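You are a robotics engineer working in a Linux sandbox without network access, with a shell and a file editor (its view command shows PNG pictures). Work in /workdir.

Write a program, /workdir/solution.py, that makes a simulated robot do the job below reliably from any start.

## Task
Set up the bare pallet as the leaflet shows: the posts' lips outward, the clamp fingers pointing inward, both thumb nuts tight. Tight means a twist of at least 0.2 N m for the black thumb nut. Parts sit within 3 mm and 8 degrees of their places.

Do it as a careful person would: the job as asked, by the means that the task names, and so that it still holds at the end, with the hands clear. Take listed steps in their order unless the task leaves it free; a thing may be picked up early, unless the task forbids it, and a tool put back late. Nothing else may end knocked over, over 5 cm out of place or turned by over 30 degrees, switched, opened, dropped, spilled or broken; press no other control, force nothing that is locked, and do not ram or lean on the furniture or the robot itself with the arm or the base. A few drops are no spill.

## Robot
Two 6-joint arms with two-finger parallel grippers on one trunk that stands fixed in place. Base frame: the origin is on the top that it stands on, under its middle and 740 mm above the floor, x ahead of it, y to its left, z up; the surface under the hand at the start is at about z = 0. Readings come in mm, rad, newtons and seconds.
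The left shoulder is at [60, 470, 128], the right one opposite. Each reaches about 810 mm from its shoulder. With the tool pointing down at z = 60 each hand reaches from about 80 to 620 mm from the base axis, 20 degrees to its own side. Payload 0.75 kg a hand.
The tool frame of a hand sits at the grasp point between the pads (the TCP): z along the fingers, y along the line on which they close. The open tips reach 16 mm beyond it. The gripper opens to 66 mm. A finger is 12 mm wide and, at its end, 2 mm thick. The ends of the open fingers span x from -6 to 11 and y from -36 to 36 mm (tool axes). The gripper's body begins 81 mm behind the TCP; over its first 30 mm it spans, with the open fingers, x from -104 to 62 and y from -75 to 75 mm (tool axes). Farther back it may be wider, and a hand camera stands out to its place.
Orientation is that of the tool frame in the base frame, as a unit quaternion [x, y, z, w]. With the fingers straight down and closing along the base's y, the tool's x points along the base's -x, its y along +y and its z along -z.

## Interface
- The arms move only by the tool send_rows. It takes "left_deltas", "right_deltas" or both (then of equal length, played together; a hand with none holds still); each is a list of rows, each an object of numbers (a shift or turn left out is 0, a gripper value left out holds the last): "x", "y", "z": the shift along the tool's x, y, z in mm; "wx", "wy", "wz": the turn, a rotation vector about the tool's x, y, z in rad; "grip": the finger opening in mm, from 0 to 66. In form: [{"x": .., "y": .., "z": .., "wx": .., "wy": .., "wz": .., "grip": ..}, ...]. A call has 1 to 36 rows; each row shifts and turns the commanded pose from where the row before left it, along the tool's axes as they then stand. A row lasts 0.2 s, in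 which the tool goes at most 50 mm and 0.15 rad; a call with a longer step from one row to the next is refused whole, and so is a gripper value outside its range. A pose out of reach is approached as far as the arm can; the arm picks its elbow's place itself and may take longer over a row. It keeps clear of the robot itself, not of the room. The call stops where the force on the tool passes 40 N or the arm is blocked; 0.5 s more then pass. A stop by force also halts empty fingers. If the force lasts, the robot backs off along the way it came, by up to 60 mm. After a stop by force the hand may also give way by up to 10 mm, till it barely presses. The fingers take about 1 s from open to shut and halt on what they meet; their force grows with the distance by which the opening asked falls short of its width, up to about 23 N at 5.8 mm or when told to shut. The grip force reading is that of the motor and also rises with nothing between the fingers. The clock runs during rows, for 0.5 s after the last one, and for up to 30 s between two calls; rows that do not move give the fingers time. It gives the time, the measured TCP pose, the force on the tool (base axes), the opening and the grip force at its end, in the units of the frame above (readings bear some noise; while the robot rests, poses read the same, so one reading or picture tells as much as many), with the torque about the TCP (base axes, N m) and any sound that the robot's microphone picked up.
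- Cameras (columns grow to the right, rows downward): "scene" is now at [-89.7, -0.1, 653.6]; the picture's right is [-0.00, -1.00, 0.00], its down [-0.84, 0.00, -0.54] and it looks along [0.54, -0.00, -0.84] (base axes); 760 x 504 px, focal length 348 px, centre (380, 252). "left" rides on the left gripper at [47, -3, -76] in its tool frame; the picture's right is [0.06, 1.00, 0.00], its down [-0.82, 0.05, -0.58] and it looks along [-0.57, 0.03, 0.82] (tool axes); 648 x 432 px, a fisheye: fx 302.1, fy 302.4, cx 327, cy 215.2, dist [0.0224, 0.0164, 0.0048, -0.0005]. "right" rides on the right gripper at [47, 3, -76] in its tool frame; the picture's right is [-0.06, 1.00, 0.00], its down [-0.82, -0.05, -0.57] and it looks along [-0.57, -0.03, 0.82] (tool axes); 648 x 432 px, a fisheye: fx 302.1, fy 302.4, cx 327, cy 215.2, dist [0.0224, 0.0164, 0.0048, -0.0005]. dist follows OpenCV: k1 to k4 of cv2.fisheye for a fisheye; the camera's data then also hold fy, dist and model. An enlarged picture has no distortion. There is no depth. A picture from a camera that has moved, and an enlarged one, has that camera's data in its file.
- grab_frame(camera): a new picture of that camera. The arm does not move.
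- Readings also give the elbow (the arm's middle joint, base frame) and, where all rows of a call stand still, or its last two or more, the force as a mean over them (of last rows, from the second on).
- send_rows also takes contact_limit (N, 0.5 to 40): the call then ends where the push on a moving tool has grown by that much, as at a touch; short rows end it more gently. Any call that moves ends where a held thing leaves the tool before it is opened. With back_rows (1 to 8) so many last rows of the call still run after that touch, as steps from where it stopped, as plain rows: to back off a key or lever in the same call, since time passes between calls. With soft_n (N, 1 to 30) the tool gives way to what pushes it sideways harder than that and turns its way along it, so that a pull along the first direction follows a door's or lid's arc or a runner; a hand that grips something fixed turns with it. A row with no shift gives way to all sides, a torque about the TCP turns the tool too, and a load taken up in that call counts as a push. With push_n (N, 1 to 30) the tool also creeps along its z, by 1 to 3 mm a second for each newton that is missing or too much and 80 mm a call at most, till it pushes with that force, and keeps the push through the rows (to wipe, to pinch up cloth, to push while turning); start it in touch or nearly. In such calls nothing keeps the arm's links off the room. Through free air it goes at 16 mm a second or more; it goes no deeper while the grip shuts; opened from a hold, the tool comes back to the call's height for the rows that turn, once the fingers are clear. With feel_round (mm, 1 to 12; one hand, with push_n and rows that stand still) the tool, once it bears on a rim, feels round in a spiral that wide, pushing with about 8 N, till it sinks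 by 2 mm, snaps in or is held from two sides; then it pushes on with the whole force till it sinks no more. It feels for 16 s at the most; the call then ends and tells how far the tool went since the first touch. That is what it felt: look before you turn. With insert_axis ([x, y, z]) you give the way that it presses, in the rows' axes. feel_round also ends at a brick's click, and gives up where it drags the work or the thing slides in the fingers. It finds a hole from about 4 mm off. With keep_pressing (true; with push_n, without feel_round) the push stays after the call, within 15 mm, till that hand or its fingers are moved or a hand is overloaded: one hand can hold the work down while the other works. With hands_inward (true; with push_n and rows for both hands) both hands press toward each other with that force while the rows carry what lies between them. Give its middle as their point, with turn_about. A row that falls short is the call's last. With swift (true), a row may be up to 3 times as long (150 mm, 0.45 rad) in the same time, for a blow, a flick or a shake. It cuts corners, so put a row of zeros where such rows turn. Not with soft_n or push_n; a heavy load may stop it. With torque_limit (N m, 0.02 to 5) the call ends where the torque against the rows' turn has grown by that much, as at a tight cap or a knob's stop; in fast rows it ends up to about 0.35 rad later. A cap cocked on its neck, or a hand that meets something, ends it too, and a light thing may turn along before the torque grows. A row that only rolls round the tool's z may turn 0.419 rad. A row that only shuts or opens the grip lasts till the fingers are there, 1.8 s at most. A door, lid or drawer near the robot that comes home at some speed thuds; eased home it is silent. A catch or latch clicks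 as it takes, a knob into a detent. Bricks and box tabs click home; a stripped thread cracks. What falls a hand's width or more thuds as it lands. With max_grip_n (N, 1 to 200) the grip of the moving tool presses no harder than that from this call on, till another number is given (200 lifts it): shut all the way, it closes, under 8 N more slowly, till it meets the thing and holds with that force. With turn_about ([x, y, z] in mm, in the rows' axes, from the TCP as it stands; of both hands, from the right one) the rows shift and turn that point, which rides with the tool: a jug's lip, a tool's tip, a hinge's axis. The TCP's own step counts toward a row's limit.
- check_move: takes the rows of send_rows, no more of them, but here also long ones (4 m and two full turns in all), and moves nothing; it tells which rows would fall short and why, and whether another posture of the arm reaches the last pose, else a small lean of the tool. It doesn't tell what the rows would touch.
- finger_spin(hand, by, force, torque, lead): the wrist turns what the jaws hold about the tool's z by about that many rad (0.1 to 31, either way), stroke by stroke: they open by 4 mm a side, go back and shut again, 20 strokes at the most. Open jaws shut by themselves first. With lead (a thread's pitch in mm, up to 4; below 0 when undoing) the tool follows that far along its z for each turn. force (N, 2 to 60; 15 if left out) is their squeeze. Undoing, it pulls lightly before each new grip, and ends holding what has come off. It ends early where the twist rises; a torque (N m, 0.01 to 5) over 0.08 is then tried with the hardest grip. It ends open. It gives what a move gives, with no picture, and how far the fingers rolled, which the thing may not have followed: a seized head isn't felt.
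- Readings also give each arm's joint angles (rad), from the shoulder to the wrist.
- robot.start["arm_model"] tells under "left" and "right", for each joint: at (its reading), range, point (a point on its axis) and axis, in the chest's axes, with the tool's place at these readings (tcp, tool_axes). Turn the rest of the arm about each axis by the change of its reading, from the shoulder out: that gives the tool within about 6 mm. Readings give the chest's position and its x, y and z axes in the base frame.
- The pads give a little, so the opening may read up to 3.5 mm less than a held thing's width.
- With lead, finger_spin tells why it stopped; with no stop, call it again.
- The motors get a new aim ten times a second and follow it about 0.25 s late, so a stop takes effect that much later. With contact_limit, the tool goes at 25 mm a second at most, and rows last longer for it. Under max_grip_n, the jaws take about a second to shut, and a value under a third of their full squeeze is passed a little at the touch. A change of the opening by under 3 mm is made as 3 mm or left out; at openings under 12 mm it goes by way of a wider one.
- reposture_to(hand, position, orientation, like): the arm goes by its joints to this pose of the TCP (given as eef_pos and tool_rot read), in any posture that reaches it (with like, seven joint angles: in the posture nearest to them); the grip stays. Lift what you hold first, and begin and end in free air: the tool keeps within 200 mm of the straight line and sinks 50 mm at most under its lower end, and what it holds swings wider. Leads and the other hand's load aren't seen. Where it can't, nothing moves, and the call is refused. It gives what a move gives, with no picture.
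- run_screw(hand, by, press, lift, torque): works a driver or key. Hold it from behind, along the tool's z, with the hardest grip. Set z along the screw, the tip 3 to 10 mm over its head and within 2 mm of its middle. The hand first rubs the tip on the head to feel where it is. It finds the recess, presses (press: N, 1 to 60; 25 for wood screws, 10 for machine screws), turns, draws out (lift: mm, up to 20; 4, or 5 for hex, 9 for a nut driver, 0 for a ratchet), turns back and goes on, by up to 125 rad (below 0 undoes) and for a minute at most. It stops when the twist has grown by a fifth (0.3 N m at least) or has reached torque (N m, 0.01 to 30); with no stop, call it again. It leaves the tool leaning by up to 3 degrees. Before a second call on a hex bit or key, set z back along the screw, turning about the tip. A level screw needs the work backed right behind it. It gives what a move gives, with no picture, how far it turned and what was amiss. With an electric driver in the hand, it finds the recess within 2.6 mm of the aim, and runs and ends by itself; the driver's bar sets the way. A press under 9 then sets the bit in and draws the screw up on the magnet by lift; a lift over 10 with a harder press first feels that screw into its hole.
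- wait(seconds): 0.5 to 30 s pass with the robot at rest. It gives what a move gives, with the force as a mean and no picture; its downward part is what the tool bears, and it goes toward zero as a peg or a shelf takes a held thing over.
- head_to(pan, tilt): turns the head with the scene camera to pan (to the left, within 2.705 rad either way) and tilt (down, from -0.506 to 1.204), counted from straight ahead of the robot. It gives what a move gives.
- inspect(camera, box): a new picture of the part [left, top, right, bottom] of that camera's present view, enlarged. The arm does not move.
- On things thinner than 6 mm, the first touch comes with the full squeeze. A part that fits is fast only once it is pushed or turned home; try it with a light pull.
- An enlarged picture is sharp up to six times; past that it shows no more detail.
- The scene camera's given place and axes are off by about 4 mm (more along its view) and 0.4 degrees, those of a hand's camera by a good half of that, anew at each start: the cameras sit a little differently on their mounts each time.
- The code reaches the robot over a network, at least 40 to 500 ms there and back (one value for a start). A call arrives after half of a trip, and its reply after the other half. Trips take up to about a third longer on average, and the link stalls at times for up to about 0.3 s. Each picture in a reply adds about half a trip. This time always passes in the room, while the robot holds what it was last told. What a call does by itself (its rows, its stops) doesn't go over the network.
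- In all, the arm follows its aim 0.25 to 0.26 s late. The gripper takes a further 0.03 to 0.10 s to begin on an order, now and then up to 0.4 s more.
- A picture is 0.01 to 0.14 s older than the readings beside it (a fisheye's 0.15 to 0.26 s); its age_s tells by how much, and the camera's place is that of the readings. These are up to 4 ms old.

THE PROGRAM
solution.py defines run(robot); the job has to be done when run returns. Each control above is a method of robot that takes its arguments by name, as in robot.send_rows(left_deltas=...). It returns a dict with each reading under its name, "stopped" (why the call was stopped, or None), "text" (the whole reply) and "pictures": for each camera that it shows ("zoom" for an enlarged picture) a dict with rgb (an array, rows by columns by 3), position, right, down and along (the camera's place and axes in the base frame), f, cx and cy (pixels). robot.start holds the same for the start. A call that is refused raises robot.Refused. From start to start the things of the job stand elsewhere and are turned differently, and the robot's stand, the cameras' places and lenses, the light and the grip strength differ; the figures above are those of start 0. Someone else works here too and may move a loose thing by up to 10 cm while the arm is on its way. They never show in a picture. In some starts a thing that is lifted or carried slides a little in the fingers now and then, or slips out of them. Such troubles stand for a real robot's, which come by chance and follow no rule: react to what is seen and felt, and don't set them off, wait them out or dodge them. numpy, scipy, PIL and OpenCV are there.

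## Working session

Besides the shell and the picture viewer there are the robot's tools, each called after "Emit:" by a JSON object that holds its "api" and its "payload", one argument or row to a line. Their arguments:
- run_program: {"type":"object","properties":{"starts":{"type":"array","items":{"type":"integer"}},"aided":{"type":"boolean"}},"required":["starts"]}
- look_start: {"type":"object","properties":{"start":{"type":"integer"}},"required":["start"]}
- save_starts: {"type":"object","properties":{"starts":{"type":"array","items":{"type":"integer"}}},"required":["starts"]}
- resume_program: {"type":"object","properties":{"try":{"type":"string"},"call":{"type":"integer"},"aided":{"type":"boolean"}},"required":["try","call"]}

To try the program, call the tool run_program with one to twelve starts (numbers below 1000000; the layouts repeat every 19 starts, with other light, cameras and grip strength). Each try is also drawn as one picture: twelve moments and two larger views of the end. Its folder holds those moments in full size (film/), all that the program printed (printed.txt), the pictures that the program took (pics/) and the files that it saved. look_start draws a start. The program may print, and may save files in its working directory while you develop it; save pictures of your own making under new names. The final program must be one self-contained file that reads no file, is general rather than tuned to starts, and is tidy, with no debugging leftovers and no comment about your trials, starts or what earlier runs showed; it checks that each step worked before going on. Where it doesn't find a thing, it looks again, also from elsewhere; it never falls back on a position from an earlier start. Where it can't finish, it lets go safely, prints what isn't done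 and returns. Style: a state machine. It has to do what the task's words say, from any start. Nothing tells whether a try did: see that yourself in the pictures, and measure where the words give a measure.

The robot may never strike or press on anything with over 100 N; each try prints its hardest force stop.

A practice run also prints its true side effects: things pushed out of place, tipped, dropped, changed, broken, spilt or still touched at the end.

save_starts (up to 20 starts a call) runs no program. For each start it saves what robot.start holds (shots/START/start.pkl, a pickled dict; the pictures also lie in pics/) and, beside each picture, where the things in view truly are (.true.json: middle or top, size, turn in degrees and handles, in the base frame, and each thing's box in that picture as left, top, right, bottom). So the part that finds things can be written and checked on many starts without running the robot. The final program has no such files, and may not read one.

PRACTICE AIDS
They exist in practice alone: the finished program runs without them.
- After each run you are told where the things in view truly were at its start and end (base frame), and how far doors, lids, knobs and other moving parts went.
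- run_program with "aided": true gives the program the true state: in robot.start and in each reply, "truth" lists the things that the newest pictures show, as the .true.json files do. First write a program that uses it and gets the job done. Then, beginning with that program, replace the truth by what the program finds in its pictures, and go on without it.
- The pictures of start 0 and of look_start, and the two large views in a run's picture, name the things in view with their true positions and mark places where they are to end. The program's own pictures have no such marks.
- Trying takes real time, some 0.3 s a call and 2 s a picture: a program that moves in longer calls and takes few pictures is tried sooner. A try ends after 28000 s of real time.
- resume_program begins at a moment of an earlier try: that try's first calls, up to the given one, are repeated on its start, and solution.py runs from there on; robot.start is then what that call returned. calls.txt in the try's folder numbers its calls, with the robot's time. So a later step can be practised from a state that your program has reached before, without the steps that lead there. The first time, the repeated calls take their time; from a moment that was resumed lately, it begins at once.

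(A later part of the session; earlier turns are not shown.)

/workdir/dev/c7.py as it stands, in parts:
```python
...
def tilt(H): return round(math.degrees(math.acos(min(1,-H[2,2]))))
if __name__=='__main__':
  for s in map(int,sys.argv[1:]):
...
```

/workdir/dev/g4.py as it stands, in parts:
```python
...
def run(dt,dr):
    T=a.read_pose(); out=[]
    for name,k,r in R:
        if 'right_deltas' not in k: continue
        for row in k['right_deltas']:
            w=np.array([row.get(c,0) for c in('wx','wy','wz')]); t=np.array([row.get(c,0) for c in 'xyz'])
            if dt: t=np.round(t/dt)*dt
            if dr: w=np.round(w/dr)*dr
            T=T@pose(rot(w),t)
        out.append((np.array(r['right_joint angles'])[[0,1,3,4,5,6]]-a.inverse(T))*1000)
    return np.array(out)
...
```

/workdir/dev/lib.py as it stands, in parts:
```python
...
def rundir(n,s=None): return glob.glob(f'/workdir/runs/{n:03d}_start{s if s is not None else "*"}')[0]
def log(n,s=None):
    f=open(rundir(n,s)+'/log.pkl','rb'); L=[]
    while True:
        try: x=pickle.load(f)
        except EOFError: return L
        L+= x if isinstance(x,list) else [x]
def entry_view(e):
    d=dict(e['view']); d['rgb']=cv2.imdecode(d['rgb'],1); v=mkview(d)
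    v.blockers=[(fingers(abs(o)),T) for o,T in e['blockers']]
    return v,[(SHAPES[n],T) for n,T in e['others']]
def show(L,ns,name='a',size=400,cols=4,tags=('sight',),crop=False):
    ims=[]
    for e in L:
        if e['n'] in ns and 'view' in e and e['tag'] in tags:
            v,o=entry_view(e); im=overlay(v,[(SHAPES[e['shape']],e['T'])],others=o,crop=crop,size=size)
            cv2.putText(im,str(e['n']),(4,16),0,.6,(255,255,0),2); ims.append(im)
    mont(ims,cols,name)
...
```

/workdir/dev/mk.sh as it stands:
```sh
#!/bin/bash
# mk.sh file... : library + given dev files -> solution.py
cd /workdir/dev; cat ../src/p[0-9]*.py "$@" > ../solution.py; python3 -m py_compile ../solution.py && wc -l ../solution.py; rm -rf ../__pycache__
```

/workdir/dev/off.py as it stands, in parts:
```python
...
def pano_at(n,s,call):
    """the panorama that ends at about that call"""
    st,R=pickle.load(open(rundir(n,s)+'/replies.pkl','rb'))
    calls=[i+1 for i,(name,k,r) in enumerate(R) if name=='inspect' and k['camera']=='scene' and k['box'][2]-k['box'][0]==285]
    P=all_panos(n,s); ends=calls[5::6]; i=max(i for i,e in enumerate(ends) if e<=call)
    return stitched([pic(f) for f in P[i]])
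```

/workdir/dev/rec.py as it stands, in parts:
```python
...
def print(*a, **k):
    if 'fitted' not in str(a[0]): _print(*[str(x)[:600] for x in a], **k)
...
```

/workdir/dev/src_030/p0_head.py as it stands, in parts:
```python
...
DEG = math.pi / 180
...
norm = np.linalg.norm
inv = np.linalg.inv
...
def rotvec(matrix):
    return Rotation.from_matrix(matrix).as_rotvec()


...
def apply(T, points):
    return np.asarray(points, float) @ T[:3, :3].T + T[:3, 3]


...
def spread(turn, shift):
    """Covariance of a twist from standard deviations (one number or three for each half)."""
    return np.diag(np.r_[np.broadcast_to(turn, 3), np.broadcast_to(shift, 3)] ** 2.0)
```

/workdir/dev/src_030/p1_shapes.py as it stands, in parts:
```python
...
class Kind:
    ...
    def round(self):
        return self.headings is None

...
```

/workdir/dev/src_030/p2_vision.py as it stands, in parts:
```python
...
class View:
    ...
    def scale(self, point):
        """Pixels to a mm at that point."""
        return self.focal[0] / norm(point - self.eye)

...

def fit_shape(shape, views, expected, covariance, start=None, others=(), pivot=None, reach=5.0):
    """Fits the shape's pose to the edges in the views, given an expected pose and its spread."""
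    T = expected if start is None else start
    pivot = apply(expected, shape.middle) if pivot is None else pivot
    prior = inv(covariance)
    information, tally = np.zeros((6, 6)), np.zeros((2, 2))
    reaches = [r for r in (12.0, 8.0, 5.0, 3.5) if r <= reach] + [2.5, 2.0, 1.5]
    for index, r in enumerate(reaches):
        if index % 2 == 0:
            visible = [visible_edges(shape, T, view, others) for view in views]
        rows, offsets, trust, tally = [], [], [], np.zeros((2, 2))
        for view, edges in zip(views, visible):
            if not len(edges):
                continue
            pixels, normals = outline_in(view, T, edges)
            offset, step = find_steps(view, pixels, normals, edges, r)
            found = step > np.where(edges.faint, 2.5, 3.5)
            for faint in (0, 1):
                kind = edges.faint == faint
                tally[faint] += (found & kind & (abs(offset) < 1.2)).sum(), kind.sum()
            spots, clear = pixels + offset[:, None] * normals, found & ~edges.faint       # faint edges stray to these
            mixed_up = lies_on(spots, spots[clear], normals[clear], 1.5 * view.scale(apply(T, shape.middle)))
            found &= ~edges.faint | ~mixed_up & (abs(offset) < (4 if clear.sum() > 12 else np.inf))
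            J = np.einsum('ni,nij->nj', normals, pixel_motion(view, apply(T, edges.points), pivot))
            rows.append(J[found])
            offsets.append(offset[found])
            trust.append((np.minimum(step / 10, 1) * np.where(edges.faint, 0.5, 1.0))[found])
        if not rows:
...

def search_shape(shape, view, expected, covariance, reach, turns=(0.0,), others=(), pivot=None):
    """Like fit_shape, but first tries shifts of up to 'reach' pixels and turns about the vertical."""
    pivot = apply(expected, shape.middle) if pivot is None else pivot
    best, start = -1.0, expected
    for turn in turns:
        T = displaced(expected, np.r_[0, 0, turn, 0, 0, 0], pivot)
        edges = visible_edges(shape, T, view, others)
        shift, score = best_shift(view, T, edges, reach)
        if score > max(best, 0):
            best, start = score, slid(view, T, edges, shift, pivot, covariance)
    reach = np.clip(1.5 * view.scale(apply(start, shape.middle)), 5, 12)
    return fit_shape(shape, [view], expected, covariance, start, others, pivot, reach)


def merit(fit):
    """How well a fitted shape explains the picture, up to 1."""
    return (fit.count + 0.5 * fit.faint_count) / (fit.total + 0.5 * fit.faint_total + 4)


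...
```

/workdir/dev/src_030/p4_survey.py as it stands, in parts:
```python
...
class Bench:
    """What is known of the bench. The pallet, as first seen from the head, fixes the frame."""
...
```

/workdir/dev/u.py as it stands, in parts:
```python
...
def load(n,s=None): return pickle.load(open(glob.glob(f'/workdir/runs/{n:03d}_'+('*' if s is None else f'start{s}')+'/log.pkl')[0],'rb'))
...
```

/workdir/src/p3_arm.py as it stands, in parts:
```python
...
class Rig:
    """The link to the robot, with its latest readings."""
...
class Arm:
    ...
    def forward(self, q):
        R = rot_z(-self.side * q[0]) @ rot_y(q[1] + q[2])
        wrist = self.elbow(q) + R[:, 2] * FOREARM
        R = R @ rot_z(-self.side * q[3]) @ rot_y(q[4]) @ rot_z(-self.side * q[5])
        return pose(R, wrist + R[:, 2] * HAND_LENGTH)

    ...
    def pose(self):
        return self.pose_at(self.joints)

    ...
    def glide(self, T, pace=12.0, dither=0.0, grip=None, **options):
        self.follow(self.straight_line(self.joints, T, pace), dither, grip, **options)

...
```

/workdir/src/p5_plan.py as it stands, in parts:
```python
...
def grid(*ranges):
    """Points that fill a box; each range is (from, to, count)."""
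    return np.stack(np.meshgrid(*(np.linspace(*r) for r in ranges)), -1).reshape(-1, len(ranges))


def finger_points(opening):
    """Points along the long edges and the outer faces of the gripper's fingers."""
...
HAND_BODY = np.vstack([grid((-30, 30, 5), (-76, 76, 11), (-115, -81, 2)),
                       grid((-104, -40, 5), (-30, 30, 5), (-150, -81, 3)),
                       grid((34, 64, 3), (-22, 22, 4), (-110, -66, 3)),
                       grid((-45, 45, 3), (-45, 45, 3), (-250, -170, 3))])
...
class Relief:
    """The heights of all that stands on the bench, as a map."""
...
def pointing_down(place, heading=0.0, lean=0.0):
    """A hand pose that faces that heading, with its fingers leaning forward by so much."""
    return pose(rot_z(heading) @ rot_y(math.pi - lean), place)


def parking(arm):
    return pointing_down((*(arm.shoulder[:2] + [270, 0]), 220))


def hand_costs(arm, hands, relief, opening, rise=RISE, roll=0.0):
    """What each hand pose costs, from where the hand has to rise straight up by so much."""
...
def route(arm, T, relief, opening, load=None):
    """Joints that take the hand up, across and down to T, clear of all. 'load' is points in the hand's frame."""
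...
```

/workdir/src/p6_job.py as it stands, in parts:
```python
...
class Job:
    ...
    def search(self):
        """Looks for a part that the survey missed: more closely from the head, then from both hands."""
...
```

```bash
cd /workdir/runs; awk '($1>=396 && $1<=418) || ($1>=456 && $1<=467) || ($1>=516 && $1<=527) || ($1>=900 && $1<=960)' 032_start106/trace.txt | grep -v '==' | cut -c1-150
```

```text
396 811 survey True [289.4 -56.8] -89.81 missing []
396 811 plan short post [ 92.3 172.   12.9] up 0.00 right cost 18.4 tilt 45 11 ((0, 0, 14),) 0.0
399 827 sight 0.84 0.69 0.68 0.76 0.72 0.55 0.53 0.55 [-0.6  1.6 -0.9  0.8  0.4  0.4]
401 834 sight 0.68 [-0.1  1.1  0.6 -0.2  0.1 -0.1]
401 834 off [2.  1.3 1. ]
403 839 sight 0.69 [-0.1  0.  -0.  -0.  -0.   0.1]
403 839 off [0.4 0.2 0.3]
404 841 grip 24.7 32.6
406 844 sight 0.64 [ 0.2  0.  -0.2  0.   0.1  0. ]
406 844 place [ 100. -120.   16.] False tilt 45 [ 1.9   0.37  1.98 -0.84  1.2  -0.8 ]
410 865 sight 0.62 [-0.1 -0.1  0.3  0.1 -0.1 -0.1]
413 869 sight 0.53 [-0.9 -0.   0.8  0.1  0.7  0.2]
413 869 down [ 0.1  1.5 12.1  0.3 -0.7 -0.3] [0.6, 0.3, 2.0]
415 871 sight 0.59 [-0.2 -0.1  0.2  0.2 -0.3  0.1]
415 871 down [ 0.2  1.3 11.6  0.5 -0.4 -0.3] [-0.9, -0.9, 0.5]
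417 873 sight 0.50 [-0.   0.1  0.1  0.  -0.  -0.1]
417 873 down [ 0.4  0.9 11.2  0.4 -0.4 -0.2] [-0.1, -0.6, -0.1]
417 873 TROUBLE the short post does not reach the bench
456 935 survey True [289.3 -56.8] -89.81 missing []
456 935 plan short post [ 212.  -508.5   12.8] up -0.00 right cost 124.9 tilt 0 11 ((0, 0, -10),) 0.0
458 947 sight 0.72 0.58 0.60 0.57 0.41 0.32 0.30 0.33 [-0.4  0.2 -1.3 -0.3 -0.  -0.5]
460 951 sight 0.69 [ 0.6  0.1 -0.2  0.1  0.2 -0.1]
460 951 off [-1.3 -0.6 13.5]
462 953 sight 0.72 [ 0.   0.1 -0.1 -0.1 -0.2  0.1]
462 953 off [-1.5 -0.6 13.4]
464 954 sight 0.71 [-0.1 -0.   0.1  0.   0.2  0. ]
464 954 off [-1.6 -0.7 13. ]
466 956 sight 0.73 [ 0.  -0.  -0.  -0.1 -0.1 -0.1]
466 956 off [-1.8 -0.7 12.9]
467 957 TROUBLE the hand does not come to rest at the part
516 1017 survey True [289.3 -56.8] -89.81 missing []
516 1017 plan short post [ 212.2 -508.    11.5] up -0.01 right cost 140.0 tilt 0 11 ((0, 0, -10),) 0.0
518 1027 sight 0.72 0.60 0.58 0.58 0.42 0.34 0.31 0.33 [-0.4 -0.2 -0.1  0.  -0.2  0. ]
520 1034 sight 0.72 [ 0.6  0.2  0.  -0.1  0.2 -0. ]
520 1034 off [2.5 0.  1.6]
522 1039 sight 0.70 [ 0.  -0.1 -0.1  0.1 -0.4  0.1]
522 1039 off [ 2.8 -1.   0.9]
524 1044 sight 0.69 [ 0.   0.2  0.1 -0.   0.  -0.1]
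524 1044 off [ 2.7 -1.9 -0.2]
526 1049 sight 0.71 [-0.1  0.  -0.2  0.   0.2  0.1]
526 1049 off [ 1.9 -1.2  0. ]
527 1051 grip 24.2 33.4
527 1051 TROUBLE the fingers did not close on the short post
901 1781 sight 0.41 [ 0.1  0.  -0.2  0.   0.  -0. ]
902 1781 pallet True [ 0.   0.   0.1  0.  -0.   0. ]
902 1781 align [-1.6  1.3  4.2  0.5  0.1  0. ] 2.0 0.5 [-4.2  2.7 -5.2 -1.5  7.  -5.3]
904 1785 sight 0.35 [ 0. -0. -0.  0. -0. -0.]
905 1785 sight 0.44 [-0.2 -0.   0.2 -0.  -0.1 -0. ]
906 1785 pallet True [-0.1  0.  -0.  -0.   0.   0. ]
906 1785 align [ 1.3 -0.3  3.1  0.3 -0.2  0.1] 1.4 0.4 [-3.2  4.7 -3.  -0.9  5.2 -3.9]
908 1791 sight 0.50 [-0.   0.  -0.  -0.1  0.1 -0. ]
908 1791 insert 6 [ 0.4  0.2  7.1  0.2 -0.  -0. ] [-0.1, -1.9, 7.8]
912 1799 pallet True [-0.1  0.1  0.2  0.  -0.   0. ]
913 1799 sight 0.35 [-0.2  0.   0.7  0.   0.  -0.2]
913 1799 seated inf inf inf
913 1799 TROUBLE the thumb nut does not sit in its seat
921 1806 survey True [289.3 -56.8] -89.81 missing []
921 1806 plan thumb nut [349.3 -61.6  87.5] up 1.00 right cost 1.0 tilt 0 11 ((0, 0, 11.5),) 0.0
923 1818 sight 0.49 0.33 [-0.  -0.3  0.6  0.2 -0.5 -1.2]
925 1824 sight 0.38 [ 0.1  0.2 -0.6  0.5  0.  -0.1]
925 1824 TROUBLE the thumb nut is not between the fingers
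934 1832 survey True [289.3 -56.8] -89.80 missing []
934 1832 plan thumb nut [349.3 -61.9  88.1] up 1.00 left cost 2.0 tilt 25 11 ((0, 0, 11.5),) 0.0
937 1846 sight 0.61 0.39 [-0.3  0.6 -0.4  0.2  0.8  0.2]
939 1852 sight 0.57 [ 0.2 -0.3  0.1  0.  -0.2 -0.2]
939 1852 off [0.9 0.6 0.7]
940 1854 grip 25.7 32.9
942 1857 sight 0.75 [-0.2  0.   0.8 -0.1 -1.3  0. ]
942 1857 place [229.36 -61.99  80.  ] True tilt 24 [ 1.25  0.47  1.4  -0.    0.91 -0.06]
944 1860 sight 0.75 [-0.1  0.   0.1  0.1 -0.1 -0. ]
945 1860 pallet True [ 0.9 -1.6  0.  -0.  -0.3 -0.4]
947 1866 pallet True [ 0.4 -0.7 -0.4  0.  -0.1 -0.3]
949 1869 sight 0.73 [ 0.  -0.1  0.   0.1  0.  -0. ]
950 1869 pallet True [ 0.1 -0.2 -0.1  0.  -0.  -0.2]
950 1869 align [-3.  -1.4  1.7 -0.4  0.2  0.3] 3.3 0.5 [ -6.2   4.7  -3.5   1.6   5.6 -15.1]
952 1874 sight 0.69 [-0.  -0.  -0.   0.2 -0.  -0.1]
953 1874 pallet True [ 0.5 -0.3 -0.2 -0.  -0.1 -0.1]
953 1874 align [ 0.5  1.1  0.6 -0.1  0.3 -0.2] 1.2 0.4 [ -4.6   6.4  -5.1  -1.4   5.  -11.7]
955 1878 sight 0.67 [ 0.   0.  -0.1 -0.  -0.   0. ]
956 1878 pallet True [ 0.1 -0.1 -0.1 -0.  -0.  -0.1]
956 1878 align [ 0.9  0.6  0.5  0.1 -0.2 -0.4] 1.0 0.2 [-3.9  6.5 -4.3 -0.9  3.3 -8.1]
958 1883 sight 0.50 [ 0.2  0.  -0.2  0.   0.5 -0. ]
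958 1883 insert 6 [-0.4 -0.1  7.   0.3 -0.  -0.3] [-1.0, 0.5, 4.6]
```

```bash
cd /workdir/dev; python3 - <<'E'
from lib import *
L=log(32,106)
show(L,[408,411,413,417,458,467,526,913,923,925,910],'a',size=330,cols=4)
E
```

```text
(no output)
```

View /workdir/v/a.png

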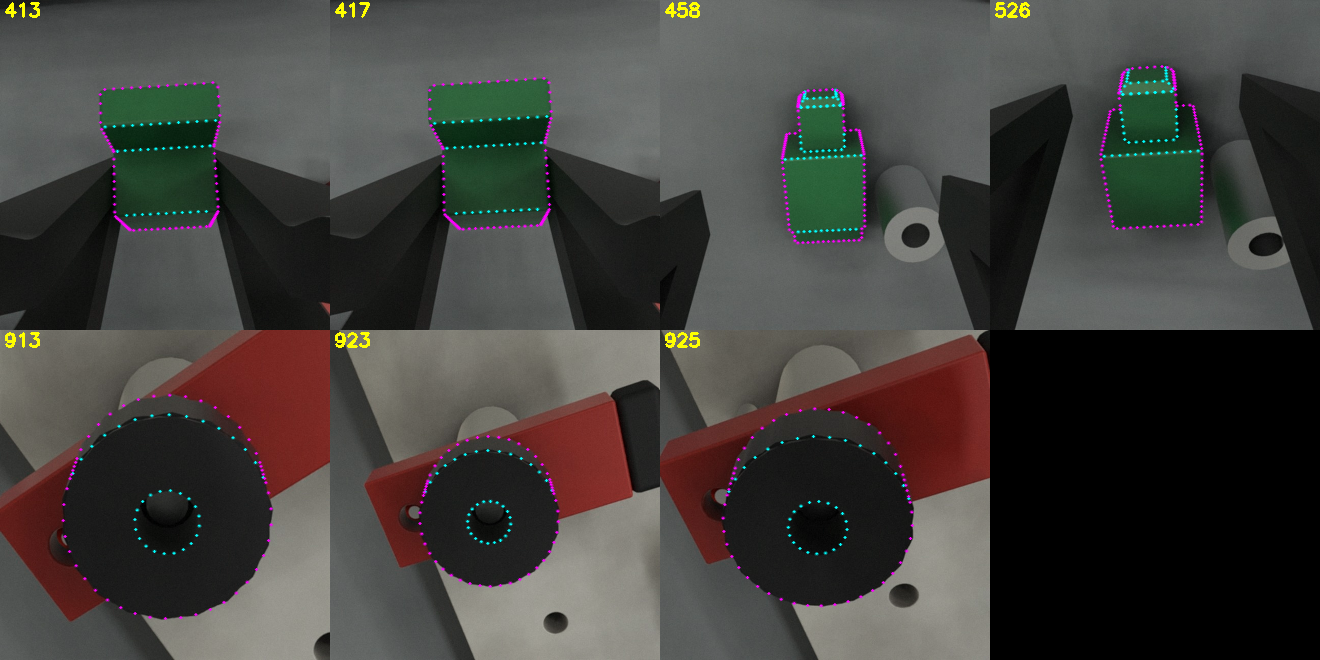

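```bash
cd /workdir/dev; python3 - <<'E'
from lib import *
import re
st,R=pickle.load(open(rundir(32,106)+'/replies.pkl','rb'))
for n in (411,412,459,461,626,734):
    name,k,r=R[n-1]
    t=r['text'] if isinstance(r,dict) else r
    print(n,name,len(k.get('right_deltas',[])),[l[:330] for l in t.split('\n') if not re.match(r'(left|right|time|chest|head)',l)][:3])
# all replies that mention the robot itself
import collections
C=collections.Counter()
for d in sorted(glob.glob('/workdir/runs/0[23]*_*')):
    if not os.path.exists(d+'/replies.pkl'): continue
    st,R=pickle.load(open(d+'/replies.pkl','rb'))
    for i,(name,k,r) in enumerate(R):
        t=r['text'] if isinstance(r,dict) else r
        for l in t.split('\n'):
            if 'itself' in l or 'short' in l and 'post' not in l: C[(os.path.basename(d),re.sub(r'[-\d.]+','N',l)[:170])]+=1
for k,v in C.items(): print(v,k)
E
```

```text
411 send_rows 11 []
412 send_rows 12 []
459 send_rows 25 []
461 send_rows 19 []
626 inspect 0 ['2.70 times; it has an f, cx and cy of its own']
734 inspect 0 ['3.55 times; it has an f, cx and cy of its own']
1 ('028_start66', "right hand out of reach, approached as far as the arm can: row N (row N: the arm would meet the robot's body; short by N mm and N rad)")
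1 ('028_start67', 'right hand out of reach, approached as far as the arm can: row N (row N: joint N at its end (N is at the shoulder); short by N mm and N rad)')
6 ('028_start68', "right hand out of reach, approached as far as the arm can: row N (row N: the arm would meet the robot's body; short by N mm and N rad)")
33 ('032_start106', "right hand out of reach, approached as far as the arm can: row N (row N: the arm would meet the robot's body; short by N mm and N rad)")
```

```bash
cd /workdir/dev; python3 - <<'E'
from lib import *
import re
for n_,s_ in ((32,106),(28,66),(28,68)):
    st,R=pickle.load(open(rundir(n_,s_)+'/replies.pkl','rb'))
    for i,(name,k,r) in enumerate(R):
        t=r['text'] if isinstance(r,dict) else r
        m=re.search(r"row (\d+): the arm would meet the robot's body; short by ([\d.]+)",t)
        if m:
            Rm=Rotation.from_quat(r['right_tool_rot']).as_matrix()
            print(s_,i+1,len(k['right_deltas']),m.groups(),r['stopped'],np.array(r['right_eef_pos']).round(),'x',Rm[:,0],'z',Rm[:,2],np.array(r['right_joint angles']).round(2)[[1,3,5]])
st,R=pickle.load(open(rundir(32,106)+'/replies.pkl','rb'))
for n in (411,412,414): print(R[n-1][2]['text'].split('\n')[:1],R[n-1][2]['right_eef_pos'],{a:b for a,b in R[n-1][1].items() if 'deltas' not in a})
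E
```

```text
106 411 11 ('8', '5.0') None [ 84. -98.  50.] x [0.69 0.01 0.72] z [ 0.72  0.05 -0.69] [0.35 1.96 1.23]
106 412 12 ('1', '0.0') None [ 84. -98.  50.] x [0.69 0.01 0.72] z [ 0.72  0.05 -0.69] [0.35 1.96 1.23]
106 414 12 ('1', '0.0') None [ 84. -99.  49.] x [0.69 0.01 0.72] z [ 0.72  0.05 -0.69] [0.35 1.96 1.23]
106 416 12 ('1', '0.0') None [ 84. -99.  49.] x [0.69 0.01 0.72] z [ 0.72  0.05 -0.69] [0.35 1.96 1.23]
106 431 11 ('8', '4.0') None [ 84. -99.  49.] x [0.7  0.02 0.71] z [ 0.71  0.04 -0.7 ] [0.35 1.96 1.23]
106 432 12 ('1', '0.0') None [ 84. -99.  49.] x [0.7  0.02 0.71] z [ 0.71  0.04 -0.7 ] [0.35 1.96 1.23]
106 434 12 ('1', '0.0') None [ 84. -99.  48.] x [0.7  0.02 0.71] z [ 0.71  0.04 -0.7 ] [0.35 1.96 1.23]
106 436 12 ('1', '0.0') None [ 84. -99.  48.] x [0.7  0.03 0.71] z [ 0.71  0.05 -0.7 ] [0.35 1.96 1.22]
106 459 25 ('7', '6.0') None [ 204. -505.   38.] x [-0.98 -0.21  0.01] z [ 0.   -0.04 -1.  ] [-0.5   2.72  0.91]
106 461 19 ('1', '11.0') None [ 204. -505.   38.] x [-0.98 -0.21  0.01] z [ 0.   -0.04 -1.  ] [-0.5   2.72  0.91]
106 463 19 ('1', '5.0') None [ 204. -505.   38.] x [-0.98 -0.21  0.01] z [-0.   -0.04 -1.  ] [-0.5   2.72  0.91]
106 465 19 ('1', '4.0') None [ 204. -505.   38.] x [-0.98 -0.21  0.01] z [-0.   -0.04 -1.  ] [-0.5   2.72  0.91]
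106 467 19 ('1', '4.0') None [ 203. -505.   38.] x [-0.98 -0.21  0.01] z [-0.   -0.04 -1.  ] [-0.5   2.73  0.91]
106 479 24 ('6', '4.0') None [ 204. -505.   38.] x [-0.98 -0.22  0.01] z [ 0.   -0.05 -1.  ] [-0.5   2.73  0.91]
106 481 19 ('1', '10.0') None [ 204. -505.   38.] x [-0.98 -0.22  0.01] z [ 0.   -0.05 -1.  ] [-0.5   2.73  0.9 ]
106 483 19 ('1', '5.0') None [ 204. -505.   36.] x [-0.98 -0.22  0.01] z [-0.   -0.05 -1.  ] [-0.5   2.73  0.9 ]
106 485 18 ('1', '8.0') None [ 204. -505.   36.] x [-0.98 -0.22  0.01] z [-0.   -0.05 -1.  ] [-0.5   2.73  0.9 ]
106 487 18 ('1', '8.0') None [ 204. -505.   36.] x [-0.98 -0.22  0.01] z [-0.   -0.05 -1.  ] [-0.5   2.73  0.9 ]
106 499 24 ('6', '5.0') None [ 204. -505.   40.] x [-0.98 -0.21  0.01] z [ 0.   -0.05 -1.  ] [-0.51  2.72  0.92]
106 501 19 ('1', '11.0') None [ 204. -505.   40.] x [-0.98 -0.21  0.01] z [ 0.   -0.05 -1.  ] [-0.51  2.72  0.92]
106 503 19 ('1', '5.0') None [ 203. -505.   39.] x [-0.98 -0.21  0.01] z [ 0.   -0.05 -1.  ] [-0.51  2.72  0.92]
106 505 19 ('1', '4.0') None [ 203. -505.   39.] x [-0.98 -0.21  0.01] z [ 0.   -0.05 -1.  ] [-0.51  2.73  0.92]
106 507 19 ('1', '4.0') None [ 203. -505.   39.] x [-0.98 -0.21  0.01] z [-0.   -0.05 -1.  ] [-0.51  2.73  0.92]
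106 627 24 ('6', '6.0') None [ 188. -588.   39.] x [ 0.93  0.31 -0.2 ] z [-0.17 -0.1  -0.98] [-0.31  2.6   0.96]
106 629 19 ('1', '12.0') None [ 188. -588.   38.] x [ 0.93  0.31 -0.2 ] z [-0.18 -0.1  -0.98] [-0.31  2.6   0.96]
106 631 19 ('1', '5.0') None [ 188. -588.   38.] x [ 0.93  0.31 -0.2 ] z [-0.18 -0.1  -0.98] [-0.31  2.6   0.96]
106 633 19 ('1', '4.0') None [ 188. -588.   38.] x [ 0.93  0.31 -0.2 ] z [-0.18 -0.1  -0.98] [-0.31  2.6   0.96]
106 635 19 ('1', '4.0') None [ 188. -588.   37.] x [ 0.93  0.31 -0.2 ] z [-0.18 -0.1  -0.98] [-0.31  2.6   0.96]
106 733 24 ('5', '3.0') None [ 195. -398.   51.] x [ 0.22  0.91 -0.35] z [-0.05 -0.35 -0.94] [-0.28  2.56  1.16]
106 735 19 ('1', '13.0') None [ 195. -399.   50.] x [ 0.22  0.91 -0.35] z [-0.05 -0.35 -0.94] [-0.28  2.56  1.16]
106 737 19 ('1', '5.0') None [ 195. -399.   50.] x [ 0.22  0.91 -0.35] z [-0.05 -0.35 -0.94] [-0.28  2.56  1.16]
106 739 19 ('1', '4.0') None [ 195. -399.   50.] x [ 0.22  0.91 -0.35] z [-0.05 -0.35 -0.94] [-0.28  2.56  1.16]
106 741 19 ('1', '4.0') None [ 194. -399.   50.] x [ 0.22  0.91 -0.35] z [-0.05 -0.35 -0.94] [-0.28  2.56  1.16]
66 464 25 ('9', '7.0') None [ 35. -86.  12.] x [ 0.7   0.03 -0.72] z [-0.72 -0.04 -0.7 ] [0.5  1.85 1.25]
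68 75 24 ('8', '9.0') None [ 59. -50.  24.] x [-0.3   0.94  0.17] z [-0.26  0.09 -0.96] [0.35 1.83 0.92]
68 776 23 ('3', '10.0') None [ 195. -398.   71.] x [ 0.15  0.92 -0.36] z [-0.02 -0.36 -0.93] [-0.35  2.53  1.25]
68 778 21 ('1', '13.0') None [ 195. -398.   71.] x [ 0.15  0.92 -0.36] z [-0.02 -0.36 -0.93] [-0.35  2.53  1.25]
68 780 21 ('1', '7.0') None [ 195. -398.   71.] x [ 0.15  0.92 -0.36] z [-0.02 -0.36 -0.93] [-0.35  2.53  1.25]
68 782 21 ('2', '7.0') None [ 192. -402.   81.] x [ 0.17  0.91 -0.37] z [-0.02 -0.38 -0.93] [-0.37  2.52  1.3 ]
68 784 22 ('2', '7.0') None [ 189. -407.   98.] x [ 0.16  0.9  -0.4 ] z [-0.04 -0.4  -0.91] [-0.41  2.49  1.4 ]
['time_s: 868.1'] [84.2, -98.2, 49.9] {}
['time_s: 869.1'] [84.2, -98.4, 49.7] {'push_n': 3, 'insert_axis': [-0.7110392267999469, 0.004996614409363873, 0.70313459010077]}
['time_s: 871.1'] [84.2, -98.6, 49.4] {'push_n': 3, 'insert_axis': [-0.707975051884591, 0.0011693415634045645, 0.706236474949658]}
```

```bash
cd /workdir/dev; cat > probe.py <<'E'
import pickle, re
def trace(*a, **k): pass
def run(robot):
    rig = Rig(robot); out = []
    rng = np.random.default_rng(int(abs(robot.start['left_eef_pos'][0]) * 10))
    for arm in rig.arms: arm.glide(parking(arm), 35, grip=44)
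    bench = Bench([a.shoulder for a in rig.arms]); bench.pallet = pose(None, (500, 0, 32)); relief = Relief(bench)
    while len(out) < 900:
        arm = rig.arms[len(out) % 2]
        if rng.random() < 0.5: a = rng.uniform(-2, 2); p = arm.shoulder[:2] + rng.uniform(120, 260) * np.array([math.cos(a), math.sin(a)])
        else: a = rng.uniform(-0.8, 1.9) * arm.side; p = rng.uniform(70, 230) * np.array([math.cos(a), math.sin(a)])
        T = pointing_down((*p, rng.uniform(15, 50)), rng.uniform(-math.pi, math.pi), rng.uniform(-50, 50) * DEG)
        if not np.isfinite(hand_costs(arm, T[None], relief, 44)[0]): continue
        try: path = route(arm, T, relief, 44)
        except NoWay: continue
        path = path[::-1][::1 + len(path) // 34][::-1]
        rows, at = [], arm.aim
        for q in path:
            step = inv(at) @ arm.forward(q); at = arm.forward(q)
            rows.append(dict(zip(('x', 'y', 'z', 'wx', 'wy', 'wz'), np.r_[step[:3, 3], rotvec(step[:3, :3])].tolist())))
        try: r = robot.check_move(**{f'{arm.name}_deltas': rows}); text = r['text']
        except robot.Refused as e: text = 'REFUSED ' + str(e); r = {}
        if len(out) < 1: print(list(r), text[:300])
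        out.append((arm.name, T, np.array(path), text))
    pickle.dump(([a.shoulder for a in rig.arms], out), open('probe.pkl', 'wb'))
E
./mk.sh probe.py
```

```text
2207 ../solution.py
```

Emit:
{"api": "run_program", "payload": {
  "starts": [0,1],
  "aided": true
}}

```text
start 0: the program ran to its end; ended at 168 s after 902 calls; force stops 0; side effects: none; picture: runs/033_start0/film.png
truly, at the start (base frame, mm): tall corner post middle [376.0, 460.0, 37.0], turned 118.0 degrees; tall corner post middle [568.0, 225.0, 37.0], turned 7.0 degrees; short corner post middle [192.0, 40.0, 28.0], turned 78.0 degrees; short corner post middle [206.0, -27.0, 28.0], turned 26.0 degrees; rest pad middle [175.0, 152.0, 14.0], turned -9.0 degrees; locating pin middle [240.0, 270.0, 38.0], turned -100.0 degrees; rest pad middle [522.0, 206.0, 21.0], turned 103.0 degrees; locating pin middle [230.0, 209.0, 38.0], turned -100.0 degrees; spacer sleeve middle [521.0, -118.0, 18.0], turned 180.0 degrees; clamp finger middle [188.0, -147.0, 6.0], turned 19.0 degrees; spacer sleeve middle [153.0, -280.0, 18.0], turned -5.0 degrees; clamp finger middle [409.0, -250.0, 6.0], turned -148.0 degrees; black thumb nut middle [238.0, -310.0, 8.0], turned 60.0 degrees; black thumb nut middle [345.0, -285.0, 8.0], turned 21.0 degrees; bare pallet middle [390.0, 10.0, 47.0], turned -90.0 degrees; pin block middle [204.0, 245.0, 11.0], turned -100.0 degrees
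truly, at the end (base frame, mm): tall corner post middle [376.0, 460.0, 37.0], turned 118.0 degrees; tall corner post middle [568.0, 225.0, 37.0], turned 7.0 degrees; short corner post middle [192.0, 40.0, 28.0], turned 78.0 degrees; short corner post middle [206.0, -27.0, 28.0], turned 26.0 degrees; rest pad middle [175.0, 152.0, 14.0], turned -9.0 degrees; locating pin middle [240.0, 270.0, 38.0], turned -100.0 degrees; rest pad middle [522.0, 206.0, 21.0], turned 103.0 degrees; locating pin middle [230.0, 209.0, 38.0], turned -100.0 degrees; spacer sleeve middle [521.0, -118.0, 18.0], turned 180.0 degrees; clamp finger middle [188.0, -147.0, 6.0], turned 19.0 degrees; spacer sleeve middle [153.0, -280.0, 18.0], turned -5.0 degrees; clamp finger middle [409.0, -250.0, 6.0], turned -148.0 degrees; black thumb nut middle [238.0, -310.0, 8.0], turned 60.0 degrees; black thumb nut middle [345.0, -285.0, 8.0], turned 21.0 degrees; post block middle [455.0, 305.0, 11.0], turned -90.0 degrees; pin block middle [204.0, 245.0, 11.0], turned -100.0 degrees
['stopped', 'text', 'every row is in reach', 'truth', 'pictures'] every row is in reach

start 1: the program ran to its end; ended at 77 s after 902 calls; force stops 0; side effects: none; picture: runs/033_start1/film.png
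truly, at the start (base frame, mm): tall corner post middle [542.0, 189.0, 37.0], turned -44.0 degrees; tall corner post middle [179.0, 184.0, 37.0], turned 145.0 degrees; short corner post middle [581.0, 250.0, 28.0], turned -125.0 degrees; short corner post middle [530.0, -54.0, 28.0], turned 73.0 degrees; rest pad middle [227.0, 282.0, 21.0], turned -3.0 degrees; locating pin middle [331.0, 336.0, 38.0], turned -90.0 degrees; rest pad middle [238.0, 113.0, 21.0], turned 56.0 degrees; locating pin middle [331.0, 274.0, 38.0], turned -90.0 degrees; spacer sleeve middle [273.0, -308.0, 18.0], turned -19.0 degrees; clamp finger middle [133.0, -91.0, 6.0], turned -52.0 degrees; spacer sleeve middle [554.0, -413.0, 18.0], turned 20.0 degrees; clamp finger middle [348.0, -375.0, 6.0], turned -159.0 degrees; black thumb nut middle [427.0, -220.0, 8.0], turned 141.0 degrees; black thumb nut middle [235.0, -143.0, 8.0], turned 117.0 degrees; bare pallet middle [390.0, 10.0, 47.0], turned -90.0 degrees; pin block middle [300.0, 305.0, 11.0], turned -90.0 degrees
truly, at the end (base frame, mm): tall corner post middle [542.0, 189.0, 37.0], turned -44.0 degrees; tall corner post middle [179.0, 184.0, 37.0], turned 145.0 degrees; short corner post middle [581.0, 250.0, 28.0], turned -125.0 degrees; short corner post middle [530.0, -54.0, 28.0], turned 73.0 degrees; rest pad middle [227.0, 282.0, 21.0], turned -3.0 degrees; locating pin middle [331.0, 336.0, 38.0], turned -90.0 degrees; rest pad middle [238.0, 113.0, 21.0], turned 56.0 degrees; locating pin middle [331.0, 274.0, 38.0], turned -90.0 degrees; spacer sleeve middle [273.0, -308.0, 18.0], turned -19.0 degrees; clamp finger middle [133.0, -91.0, 6.0], turned -52.0 degrees; spacer sleeve middle [554.0, -413.0, 18.0],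 turned 20.0 degrees; clamp finger middle [348.0, -375.0, 6.0], turned -159.0 degrees; black thumb nut middle [427.0, -220.0, 8.0], turned 141.0 degrees; black thumb nut middle [235.0, -143.0, 8.0], turned 117.0 degrees; pin block middle [300.0, 305.0, 11.0], turned -90.0 degrees; post block middle [455.0, 305.0, 11.0], turned -90.0 degrees
['stopped', 'text', 'every row is in reach', 'truth', 'pictures'] every row is in reach
```

```bash
cd /workdir/dev; cat > n1.py <<'E'
from lib import *
import re,collections
D=[]
for s in (0,1):
    sh,out=pickle.load(open(rundir(33,s)+'/probe.pkl','rb')); D+=[(sh[n=='right'],n,T,P,t) for n,T,P,t in out]
if __name__=='__main__':
    C=collections.Counter(re.sub(r'[-\d.]+','N',re.sub(r'row [\d, and to]+','row ',t))[:140] for *_,t in D)
    for k,v in C.most_common(12): print(v,k)
    print([t for *_,t in D if 'body' in t][:2])
E
python3 n1.py
```

```text
1717 every row is in reach
46 left hand would fall short: row (row : the arm would meet the robot's body; short by N mm and N rad; no clear posture reaches the last pose 
34 right hand would fall short: row (row : the arm would meet the robot's body; short by N mm and N rad; no clear posture reaches the last pose
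3 left hand would fall short: row (row : the arm would meet the robot's body; short by N mm and N rad; another posture of the arm reaches the 
["left hand would fall short: row 24 (row 24: the arm would meet the robot's body; short by 13.0 mm and 0.0 rad; no clear posture reaches the last pose from here; it does with the tool turned by [-0.367, -0.175, 0.314] rad about the base axes)", "left hand would fall short: row 22, 23 (row 22: the arm would meet the robot's body; short by 5.0 mm and 0.0 rad; no clear posture reaches the last pose from here; it does with the tool turned by [0.227, 0.07, 0.087] rad about the base axes)"]
```

```bash
cd /workdir/dev; cat > n2.py <<'E'
from n1 import *
T=np.array([d[2] for d in D]); S=np.array([d[0] for d in D]); bad=np.array(['body' in d[4] for d in D])
short=np.array([float(re.search(r'short by ([\d.]+)',d[4]).group(1)) if b else 0 for d,b in zip(D,bad)])
nrows=np.array([len(d[3])-int(re.search(r'row (\d+)',d[4]).group(1)) if b else 0 for d,b in zip(D,bad)])
base=norm(T[:,:2,3]-S[:,:2],axis=1)<265
print('base',bad[base].sum(),base.sum(),'mast',bad[~base].sum(),(~base).sum(),np.bincount(nrows[bad]))
for name,sel,C in (('base',base,S*[1,1,0]),('mast',~base,S*0)):
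    res=[]
    for x in range(-60,41,10):
        for z in range(-200,-19,10):
            P=T[sel,:3,:3]@[x,0,z]+T[sel,:3,3]-C[sel]
            for cx in ((0,) if name=='base' else (-30,-15,0)):
              for top in (0,60,128,200,500):
                d=norm(np.c_[P[:,0]-cx,P[:,1],np.maximum(P[:,2]-top,0)],axis=1); b=bad[sel]
                for q in (100,90):
                    thr=np.percentile(d[b],q); res.append((q,(d[~b]<=thr).sum(),x,z,cx,top,round(thr)))
    for q in (100,90): print(name,sorted(r for r in res if r[0]==q)[:4])
E
python3 n2.py
```

```text
base 76 914 mast 7 886 [45 16 21  0  0  1]
base [(100, np.int64(181), -20, -90, 0, 0, 225), (100, np.int64(191), -20, -80, 0, 0, 222), (100, np.int64(196), -10, -90, 0, 0, 226), (100, np.int64(197), -20, -80, 0, 60, 200)]
base [(90, np.int64(83), -10, -70, 0, 0, 204), (90, np.int64(85), 0, -80, 0, 0, 209), (90, np.int64(89), 0, -90, 0, 0, 214), (90, np.int64(91), -10, -80, 0, 0, 210)]
mast [(100, np.int64(49), 30, -60, 0, 60, 107), (100, np.int64(49), 40, -70, 0, 128, 98), (100, np.int64(49), 40, -70, 0, 200, 98), (100, np.int64(49), 40, -70, 0, 500, 98)]
mast [(90, np.int64(47), 30, -60, 0, 128, 100), (90, np.int64(47), 30, -60, 0, 200, 100), (90, np.int64(47), 30, -60, 0, 500, 100), (90, np.int64(47), 40, -80, 0, 128, 97)]
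```

```bash
cd /workdir/dev; cat > n3.py <<'E'
from n1 import *
from scipy.optimize import minimize
T=np.array([d[2] for d in D]); S=np.array([d[0] for d in D]); bad=np.array(['body' in d[4] for d in D]); Q=np.array([d[3][-1] for d in D])
base=norm(T[:,:2,3]-S[:,:2],axis=1)<265
side=np.sign(S[:,1])
# hand points in the frame of the shoulder's foot, mirrored to the left
def pts(P,sel,C): 
    W=np.einsum('nij,kj->nki',T[sel,:3,:3],P)+(T[sel,:3,3]-C[sel])[:,None]; return W
rng=np.random.default_rng(0)
def boxd(W,lo,hi): return norm(np.maximum(np.maximum(lo-W,W-hi),0),axis=-1)
Ps={'fingers':finger_points(44),'body':HAND_BODY,'all':np.vstack([finger_points(44),HAND_BODY]),'axis':grid((0,0,1),(0,0,1),(-200,16,28)),'box':np.vstack([grid((-104,62,9),(-75,75,9),(-111,-81,2))]),'upper':grid((0,0,1),(0,0,1),(-200,-60,20))}
for name,sel,C in (('base',base,S*[1,1,0]),('mast',~base,S*0)):
    res=[]
    b=bad[sel]
    for pn,P in Ps.items():
        W=pts(P,sel,C)
        for top in (0,20,40,70,100,128,200,400):
            for h in (0,30,50,70,90):
                d=boxd(W,np.array([-h,-h,-100]),np.array([h,h,top])).min(1)
                for q in (100,90):
                    thr=np.percentile(d[b],q); res.append((q,int((d[~b]<=thr).sum()),pn,top,h,round(thr)))
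    for q in (100,90): print(name,sorted(r for r in res if r[0]==q)[:4])
for i in np.flatnonzero(bad&base)[:25]: print((T[i,:3,3]-S[i]*[1,1,0]).round()*[1,side[i],1],T[i,:3,0]*[1,side[i],1],T[i,:3,2]*[1,side[i],1],Q[i])
E
python3 n3.py
```

```text
base [(100, 84, 'all', 20, 0, 128), (100, 85, 'all', 0, 0, 138), (100, 88, 'all', 20, 30, 96), (100, 98, 'all', 40, 30, 89)]
base [(90, 50, 'all', 0, 0, 131), (90, 55, 'all', 20, 0, 123), (90, 58, 'all', 20, 30, 91), (90, 60, 'all', 40, 0, 116)]
mast [(100, 14, 'all', 40, 50, 3), (100, 21, 'axis', 128, 50, 26), (100, 23, 'axis', 128, 30, 48), (100, 24, 'axis', 200, 0, 79)]
mast [(90, 6, 'all', 40, 30, 24), (90, 11, 'all', 40, 50, 2), (90, 17, 'all', 40, 0, 56), (90, 20, 'all', 20, 30, 31)]
[ -48. -138.   49.] [-0.9  -0.26 -0.35] [ 0.33  0.1  -0.94] [ 2.2  -0.3   2.59 -0.23  1.15  2.61]
[133.  28.  38.] [-0.23 -0.75  0.62] [-0.18 -0.59 -0.78] [-0.71 -0.07  2.55  0.35  1.27  0.35]
[157.  32.  36.] [-0.29 -0.95  0.14] [-0.04 -0.13 -0.99] [-0.34 -0.37  2.65  0.14  0.95  0.85]
[112.  96.  35.] [-0.14 -0.99 -0.01] [ 0.    0.01 -1.  ] [-0.7  -0.49  2.73 -0.    0.9   0.74]
[  29. -125.   45.] [-0.36 -0.92 -0.12] [ 0.05  0.12 -0.99] [ 1.44 -0.51  2.71 -0.07  1.05  2.67]
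[184.  48.  20.] [-0.4   0.77 -0.51] [ 0.23 -0.45 -0.86] [-0.79 -0.14  2.65  0.65  0.92 -2.35]
[  9. 154.  48.] [-0.86  0.47 -0.2 ] [ 0.17 -0.1  -0.98] [-1.72 -0.4   2.63  0.18  1.04 -2.32]
[207.  45.  27.] [ 0.84 -0.35  0.42] [ 0.39 -0.16 -0.91] [-0.54 -0.36  2.77  0.68  0.57  1.66]
[ -0. 182.  26.] [-0.74  0.39  0.54] [-0.48  0.25 -0.84] [-0.94 -0.26  2.75 -0.76  0.9  -0.87]
[105.  93.  37.] [ 0.92 -0.19 -0.35] [-0.34  0.07 -0.94] [-0.43 -0.28  2.62 -0.23  1.1   2.64]
[130.  50.  36.] [ 0.03  0.84 -0.54] [-0.02 -0.54 -0.84] [-0.86 -0.15  2.6   0.36  1.19 -2.7 ]
[117. -74.  50.] [ 0.69  0.65 -0.31] [-0.23 -0.21 -0.95] [ 0.19 -0.42  2.67  0.29  1.11 -2.36]
[ 41. 125.  45.] [-0.6   0.46 -0.66] [ 0.52 -0.4  -0.76] [-1.87 -0.1   2.58  0.4   1.3  -2.77]
[92. 95. 41.] [ 0.39 -0.6   0.7 ] [ 0.38 -0.59 -0.71] [-1.5  -0.05  2.59  0.46  1.3   0.36]
[  62. -106.   49.] [-0.84  0.03  0.54] [-0.54  0.02 -0.84] [ 0.57 -0.21  2.59  0.3   1.28  0.38]
[ 59. 128.  41.] [-0.88 -0.08  0.47] [-0.47 -0.04 -0.88] [-0.73 -0.21  2.58 -0.31  1.18 -0.46]
[120. -93.  43.] [ 0.84  0.51 -0.19] [-0.16 -0.1  -0.98] [ 0.45 -0.41  2.66  0.19  1.   -2.25]
[122. -35.  45.] [-0.88  0.2   0.43] [-0.42  0.09 -0.9 ] [ 0.26 -0.21  2.55  0.02  1.24  0.03]
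[138. -17.  29.] [-0.91 -0.29  0.28] [-0.27 -0.09 -0.96] [-0.   -0.26  2.62  0.1   1.05  0.25]
[ 158. -131.   29.] [ 0.24 -0.89  0.38] [ 0.1  -0.37 -0.93] [ 0.4  -0.39  2.76  0.56  0.6   1.79]
[  23. -217.   26.] [ 0.56 -0.7   0.44] [ 0.28 -0.35 -0.9 ] [ 1.78 -0.35  2.77 -0.73  0.54 -1.65]
[164. -61.  30.] [-0.    0.69 -0.72] [ 0.   -0.72 -0.69] [-0.47 -0.07  2.71  0.81  1.1  -2.64]
[   8. -188.   29.] [-0.58 -0.39  0.72] [-0.6  -0.4  -0.69] [ 0.7  -0.11  2.77  0.95  1.02  0.55]
[205. -97.  18.] [ 0.43 -0.73  0.53] [ 0.27 -0.46 -0.85] [ 0.04 -0.26  2.8   1.07  0.53  1.22]
[170.  22.  23.] [-0.12 -0.91 -0.41] [ 0.05  0.4  -0.91] [ 0.36 -0.28  2.71 -0.54  0.89  2.18]
```

```bash
cd /workdir/dev; cat > n4.py <<'E'
from n1 import *
T=np.array([d[2] for d in D]); S=np.array([d[0] for d in D]); bad=np.array(['body' in d[4] for d in D]); Q=np.array([d[3][-1] for d in D])
base=norm(T[:,:2,3]-S[:,:2],axis=1)<265
P=np.vstack([finger_points(44),HAND_BODY])
W=np.einsum('nij,kj->nki',T[:,:3,:3],P)+T[:,None,:3,3]
dh=norm(W-(S*[1,1,0])[:,None]-[0,0,20],axis=2).min(1)
qb=[2.3,2.45,2.5,2.55,2.6,2.65,2.7,2.75,2.8,2.85,3]; db=[0,100,110,120,130,140,160,400]
print('      ',db)
for a,b in zip(qb,qb[1:]):
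    print(a,' '.join('%2d/%-3d'%((bad&m).sum(),m.sum()) for m in [base&(Q[:,2]>=a)&(Q[:,2]<b)&(dh>=c)&(dh<d) for c,d in zip(db,db[1:])]))
for i in np.flatnonzero(bad&~base): print(T[i,:3,3].round(),T[i,:3,0],T[i,:3,2],Q[i],D[i][4][28:110])
E
python3 n4.py
```

```text
       [0, 100, 110, 120, 130, 140, 160, 400]
2.3  0/0    4/4    0/5    0/1    0/7    0/26   0/174
2.45  1/1    1/1    0/2    0/1    0/7    0/22   0/69 
2.5  0/0    2/2    4/6    0/4    0/2    0/51   0/36 
2.55  1/1    4/4    3/6    3/10   0/12   0/49   0/13 
2.6  1/1    0/0    8/10   8/17   0/40   0/38   0/4  
2.65  0/0    3/3    8/13   5/27   0/20   0/18   0/2  
2.7  1/1    1/2    3/12   1/11   0/4    0/5    0/1  
2.75  1/1    6/8    5/7    0/4    0/4    0/3    0/0  
2.8  0/0    0/0    1/6    0/2    0/2    0/2    0/0  
2.85  0/0    0/0    1/1    0/3    0/2    0/0    0/0  
[ 1. 80. 47.] [-0.71 -0.34  0.62] [-0.56 -0.26 -0.79] [1.42 0.21 2.11 0.91 0.84 1.22] row 24 (row 24: the arm would meet the robot's body; short by 13.0 mm and 0.0 rad;
[77. -5. 43.] [-0.66 -0.58  0.49] [-0.37 -0.32 -0.87] [1.35 0.39 1.76 0.62 0.83 1.68] row 28 (row 28: the arm would meet the robot's body; short by 13.0 mm and 0.0 rad;
[80.  7. 44.] [-0.51 -0.53  0.68] [-0.47 -0.49 -0.73] [1.27 0.35 1.95 1.06 0.75 1.29] row 25 (row 25: the arm would meet the robot's body; short by 7.0 mm and 0.0 rad; 
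[133. -51.  40.] [-0.65 -0.15 -0.74] [ 0.72  0.16 -0.67] [ 1.7   0.9   0.99 -0.77  1.6   2.04] row 27, 28, 29, 30, 31, 32 (row 27: the arm would meet the robot's body; short by 
[138. -78.  29.] [-0.76  0.02 -0.65] [ 0.65 -0.02 -0.76] [ 1.67  0.84  1.07 -0.72  1.35  1.85] row 17, 18 (row 17: the arm would meet the robot's body; short by 17.0 mm and 0.0 
[61. 48. 32.] [-0.77 -0.08  0.63] [-0.63 -0.07 -0.78] [1.34 0.83 1.07 0.64 1.51 1.1 ]  row 30 (row 30: the arm would meet the robot's body; short by 19.0 mm and 0.0 rad
[27. 75. 47.] [ 0.44 -0.66  0.61] [ 0.34 -0.51 -0.79] [ 1.9   0.13  2.23 -1.03  0.6  -1.4 ] row 23 (row 23: the arm would meet the robot's body; short by 12.0 mm and 0.0 rad;
```

```bash
cd /workdir/dev; cat > n5.py <<'E'
from lib import *
import lib,inspect,random,collections
src=open('/workdir/src/p2_vision.py').read()
a=src.index('def fit_shape'); b=src.index('def search_shape')
TOL=[0.0]
exec(src[a:b].replace('(abs(offset) < 1.2)','(abs(offset) < max(1.2,min(TOL[0]*view.scale(apply(T, shape.middle)),2.9)))').replace('[2.5, 2.0, 1.5]','[2.5, 2.0, 1.5]+([3.0] if TOL[0] else [])').replace('def fit_shape','def fit2'))
E=[]
for n,s in ((32,106),(32,103),(27,70),(25,49),(27,73),(25,45)):
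    E+=[e for e in log(n,s) if e['tag']=='sight']
random.seed(1); random.shuffle(E)
R=collections.defaultdict(list)
for i,e in enumerate(E[:700]):
    v,o=entry_view(e); sh=SHAPES[e['shape']]; cov=spread(1*DEG,2)
    row=[]
    for t in (0,0.2): TOL[0]=t; row.append(merit(fit2(sh,[v],e['T'],cov,others=o,reach=3)))
    f=next(x for x in E[i+1:] if x['shape']!=e['shape']); w,_=entry_view(f); v.image=w.image; v._slopes=None
    T=search_shape(sh,v,e['T'],spread(2*DEG,6),8*v.scale(e['T'][:3,3]),others=o).pose
    for t in (0,0.2): TOL[0]=t; row.append(merit(fit2(sh,[v],T,cov,others=o,reach=3)))
    R[e['shape']].append(row)
for k,r in R.items():
    r=np.array(r); print('%-14s'%k,len(r),'true',np.percentile(r[:,0],[0,5,50]),np.percentile(r[:,1],[0,5,50]),'false',np.percentile(r[:,2],[50,95,100]),np.percentile(r[:,3],[50,95,100]))
E
time python3 n5.py
```

```text
thumb nut      104 true [0.35 0.44 0.62] [0.51 0.58 0.72] false [0.1  0.18 0.31] [0.13 0.23 0.31]
spacer sleeve  116 true [0.01 0.51 0.83] [0.01 0.55 0.84] false [0.17 0.35 0.54] [0.2  0.36 0.59]
tall post      99 true [0.37 0.64 0.83] [0.38 0.63 0.82] false [0.02 0.08 0.1 ] [0.02 0.08 0.09]
short post     138 true [0.   0.44 0.66] [0.   0.45 0.66] false [0.03 0.1  0.18] [0.03 0.1  0.18]
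locating pin   72 true [0.48 0.54 0.72] [0.5  0.54 0.72] false [0.1  0.21 0.25] [0.1  0.22 0.25]
clamp finger   103 true [0.66 0.69 0.78] [0.65 0.68 0.77] false [0.05 0.12 0.25] [0.05 0.11 0.25]
rest pad       68 true [0.68 0.7  0.78] [0.69 0.7  0.79] false [0.12 0.22 0.33] [0.15 0.23 0.38]
real	1m14.106s
user	1m11.004s
sys	0m0.689s
```

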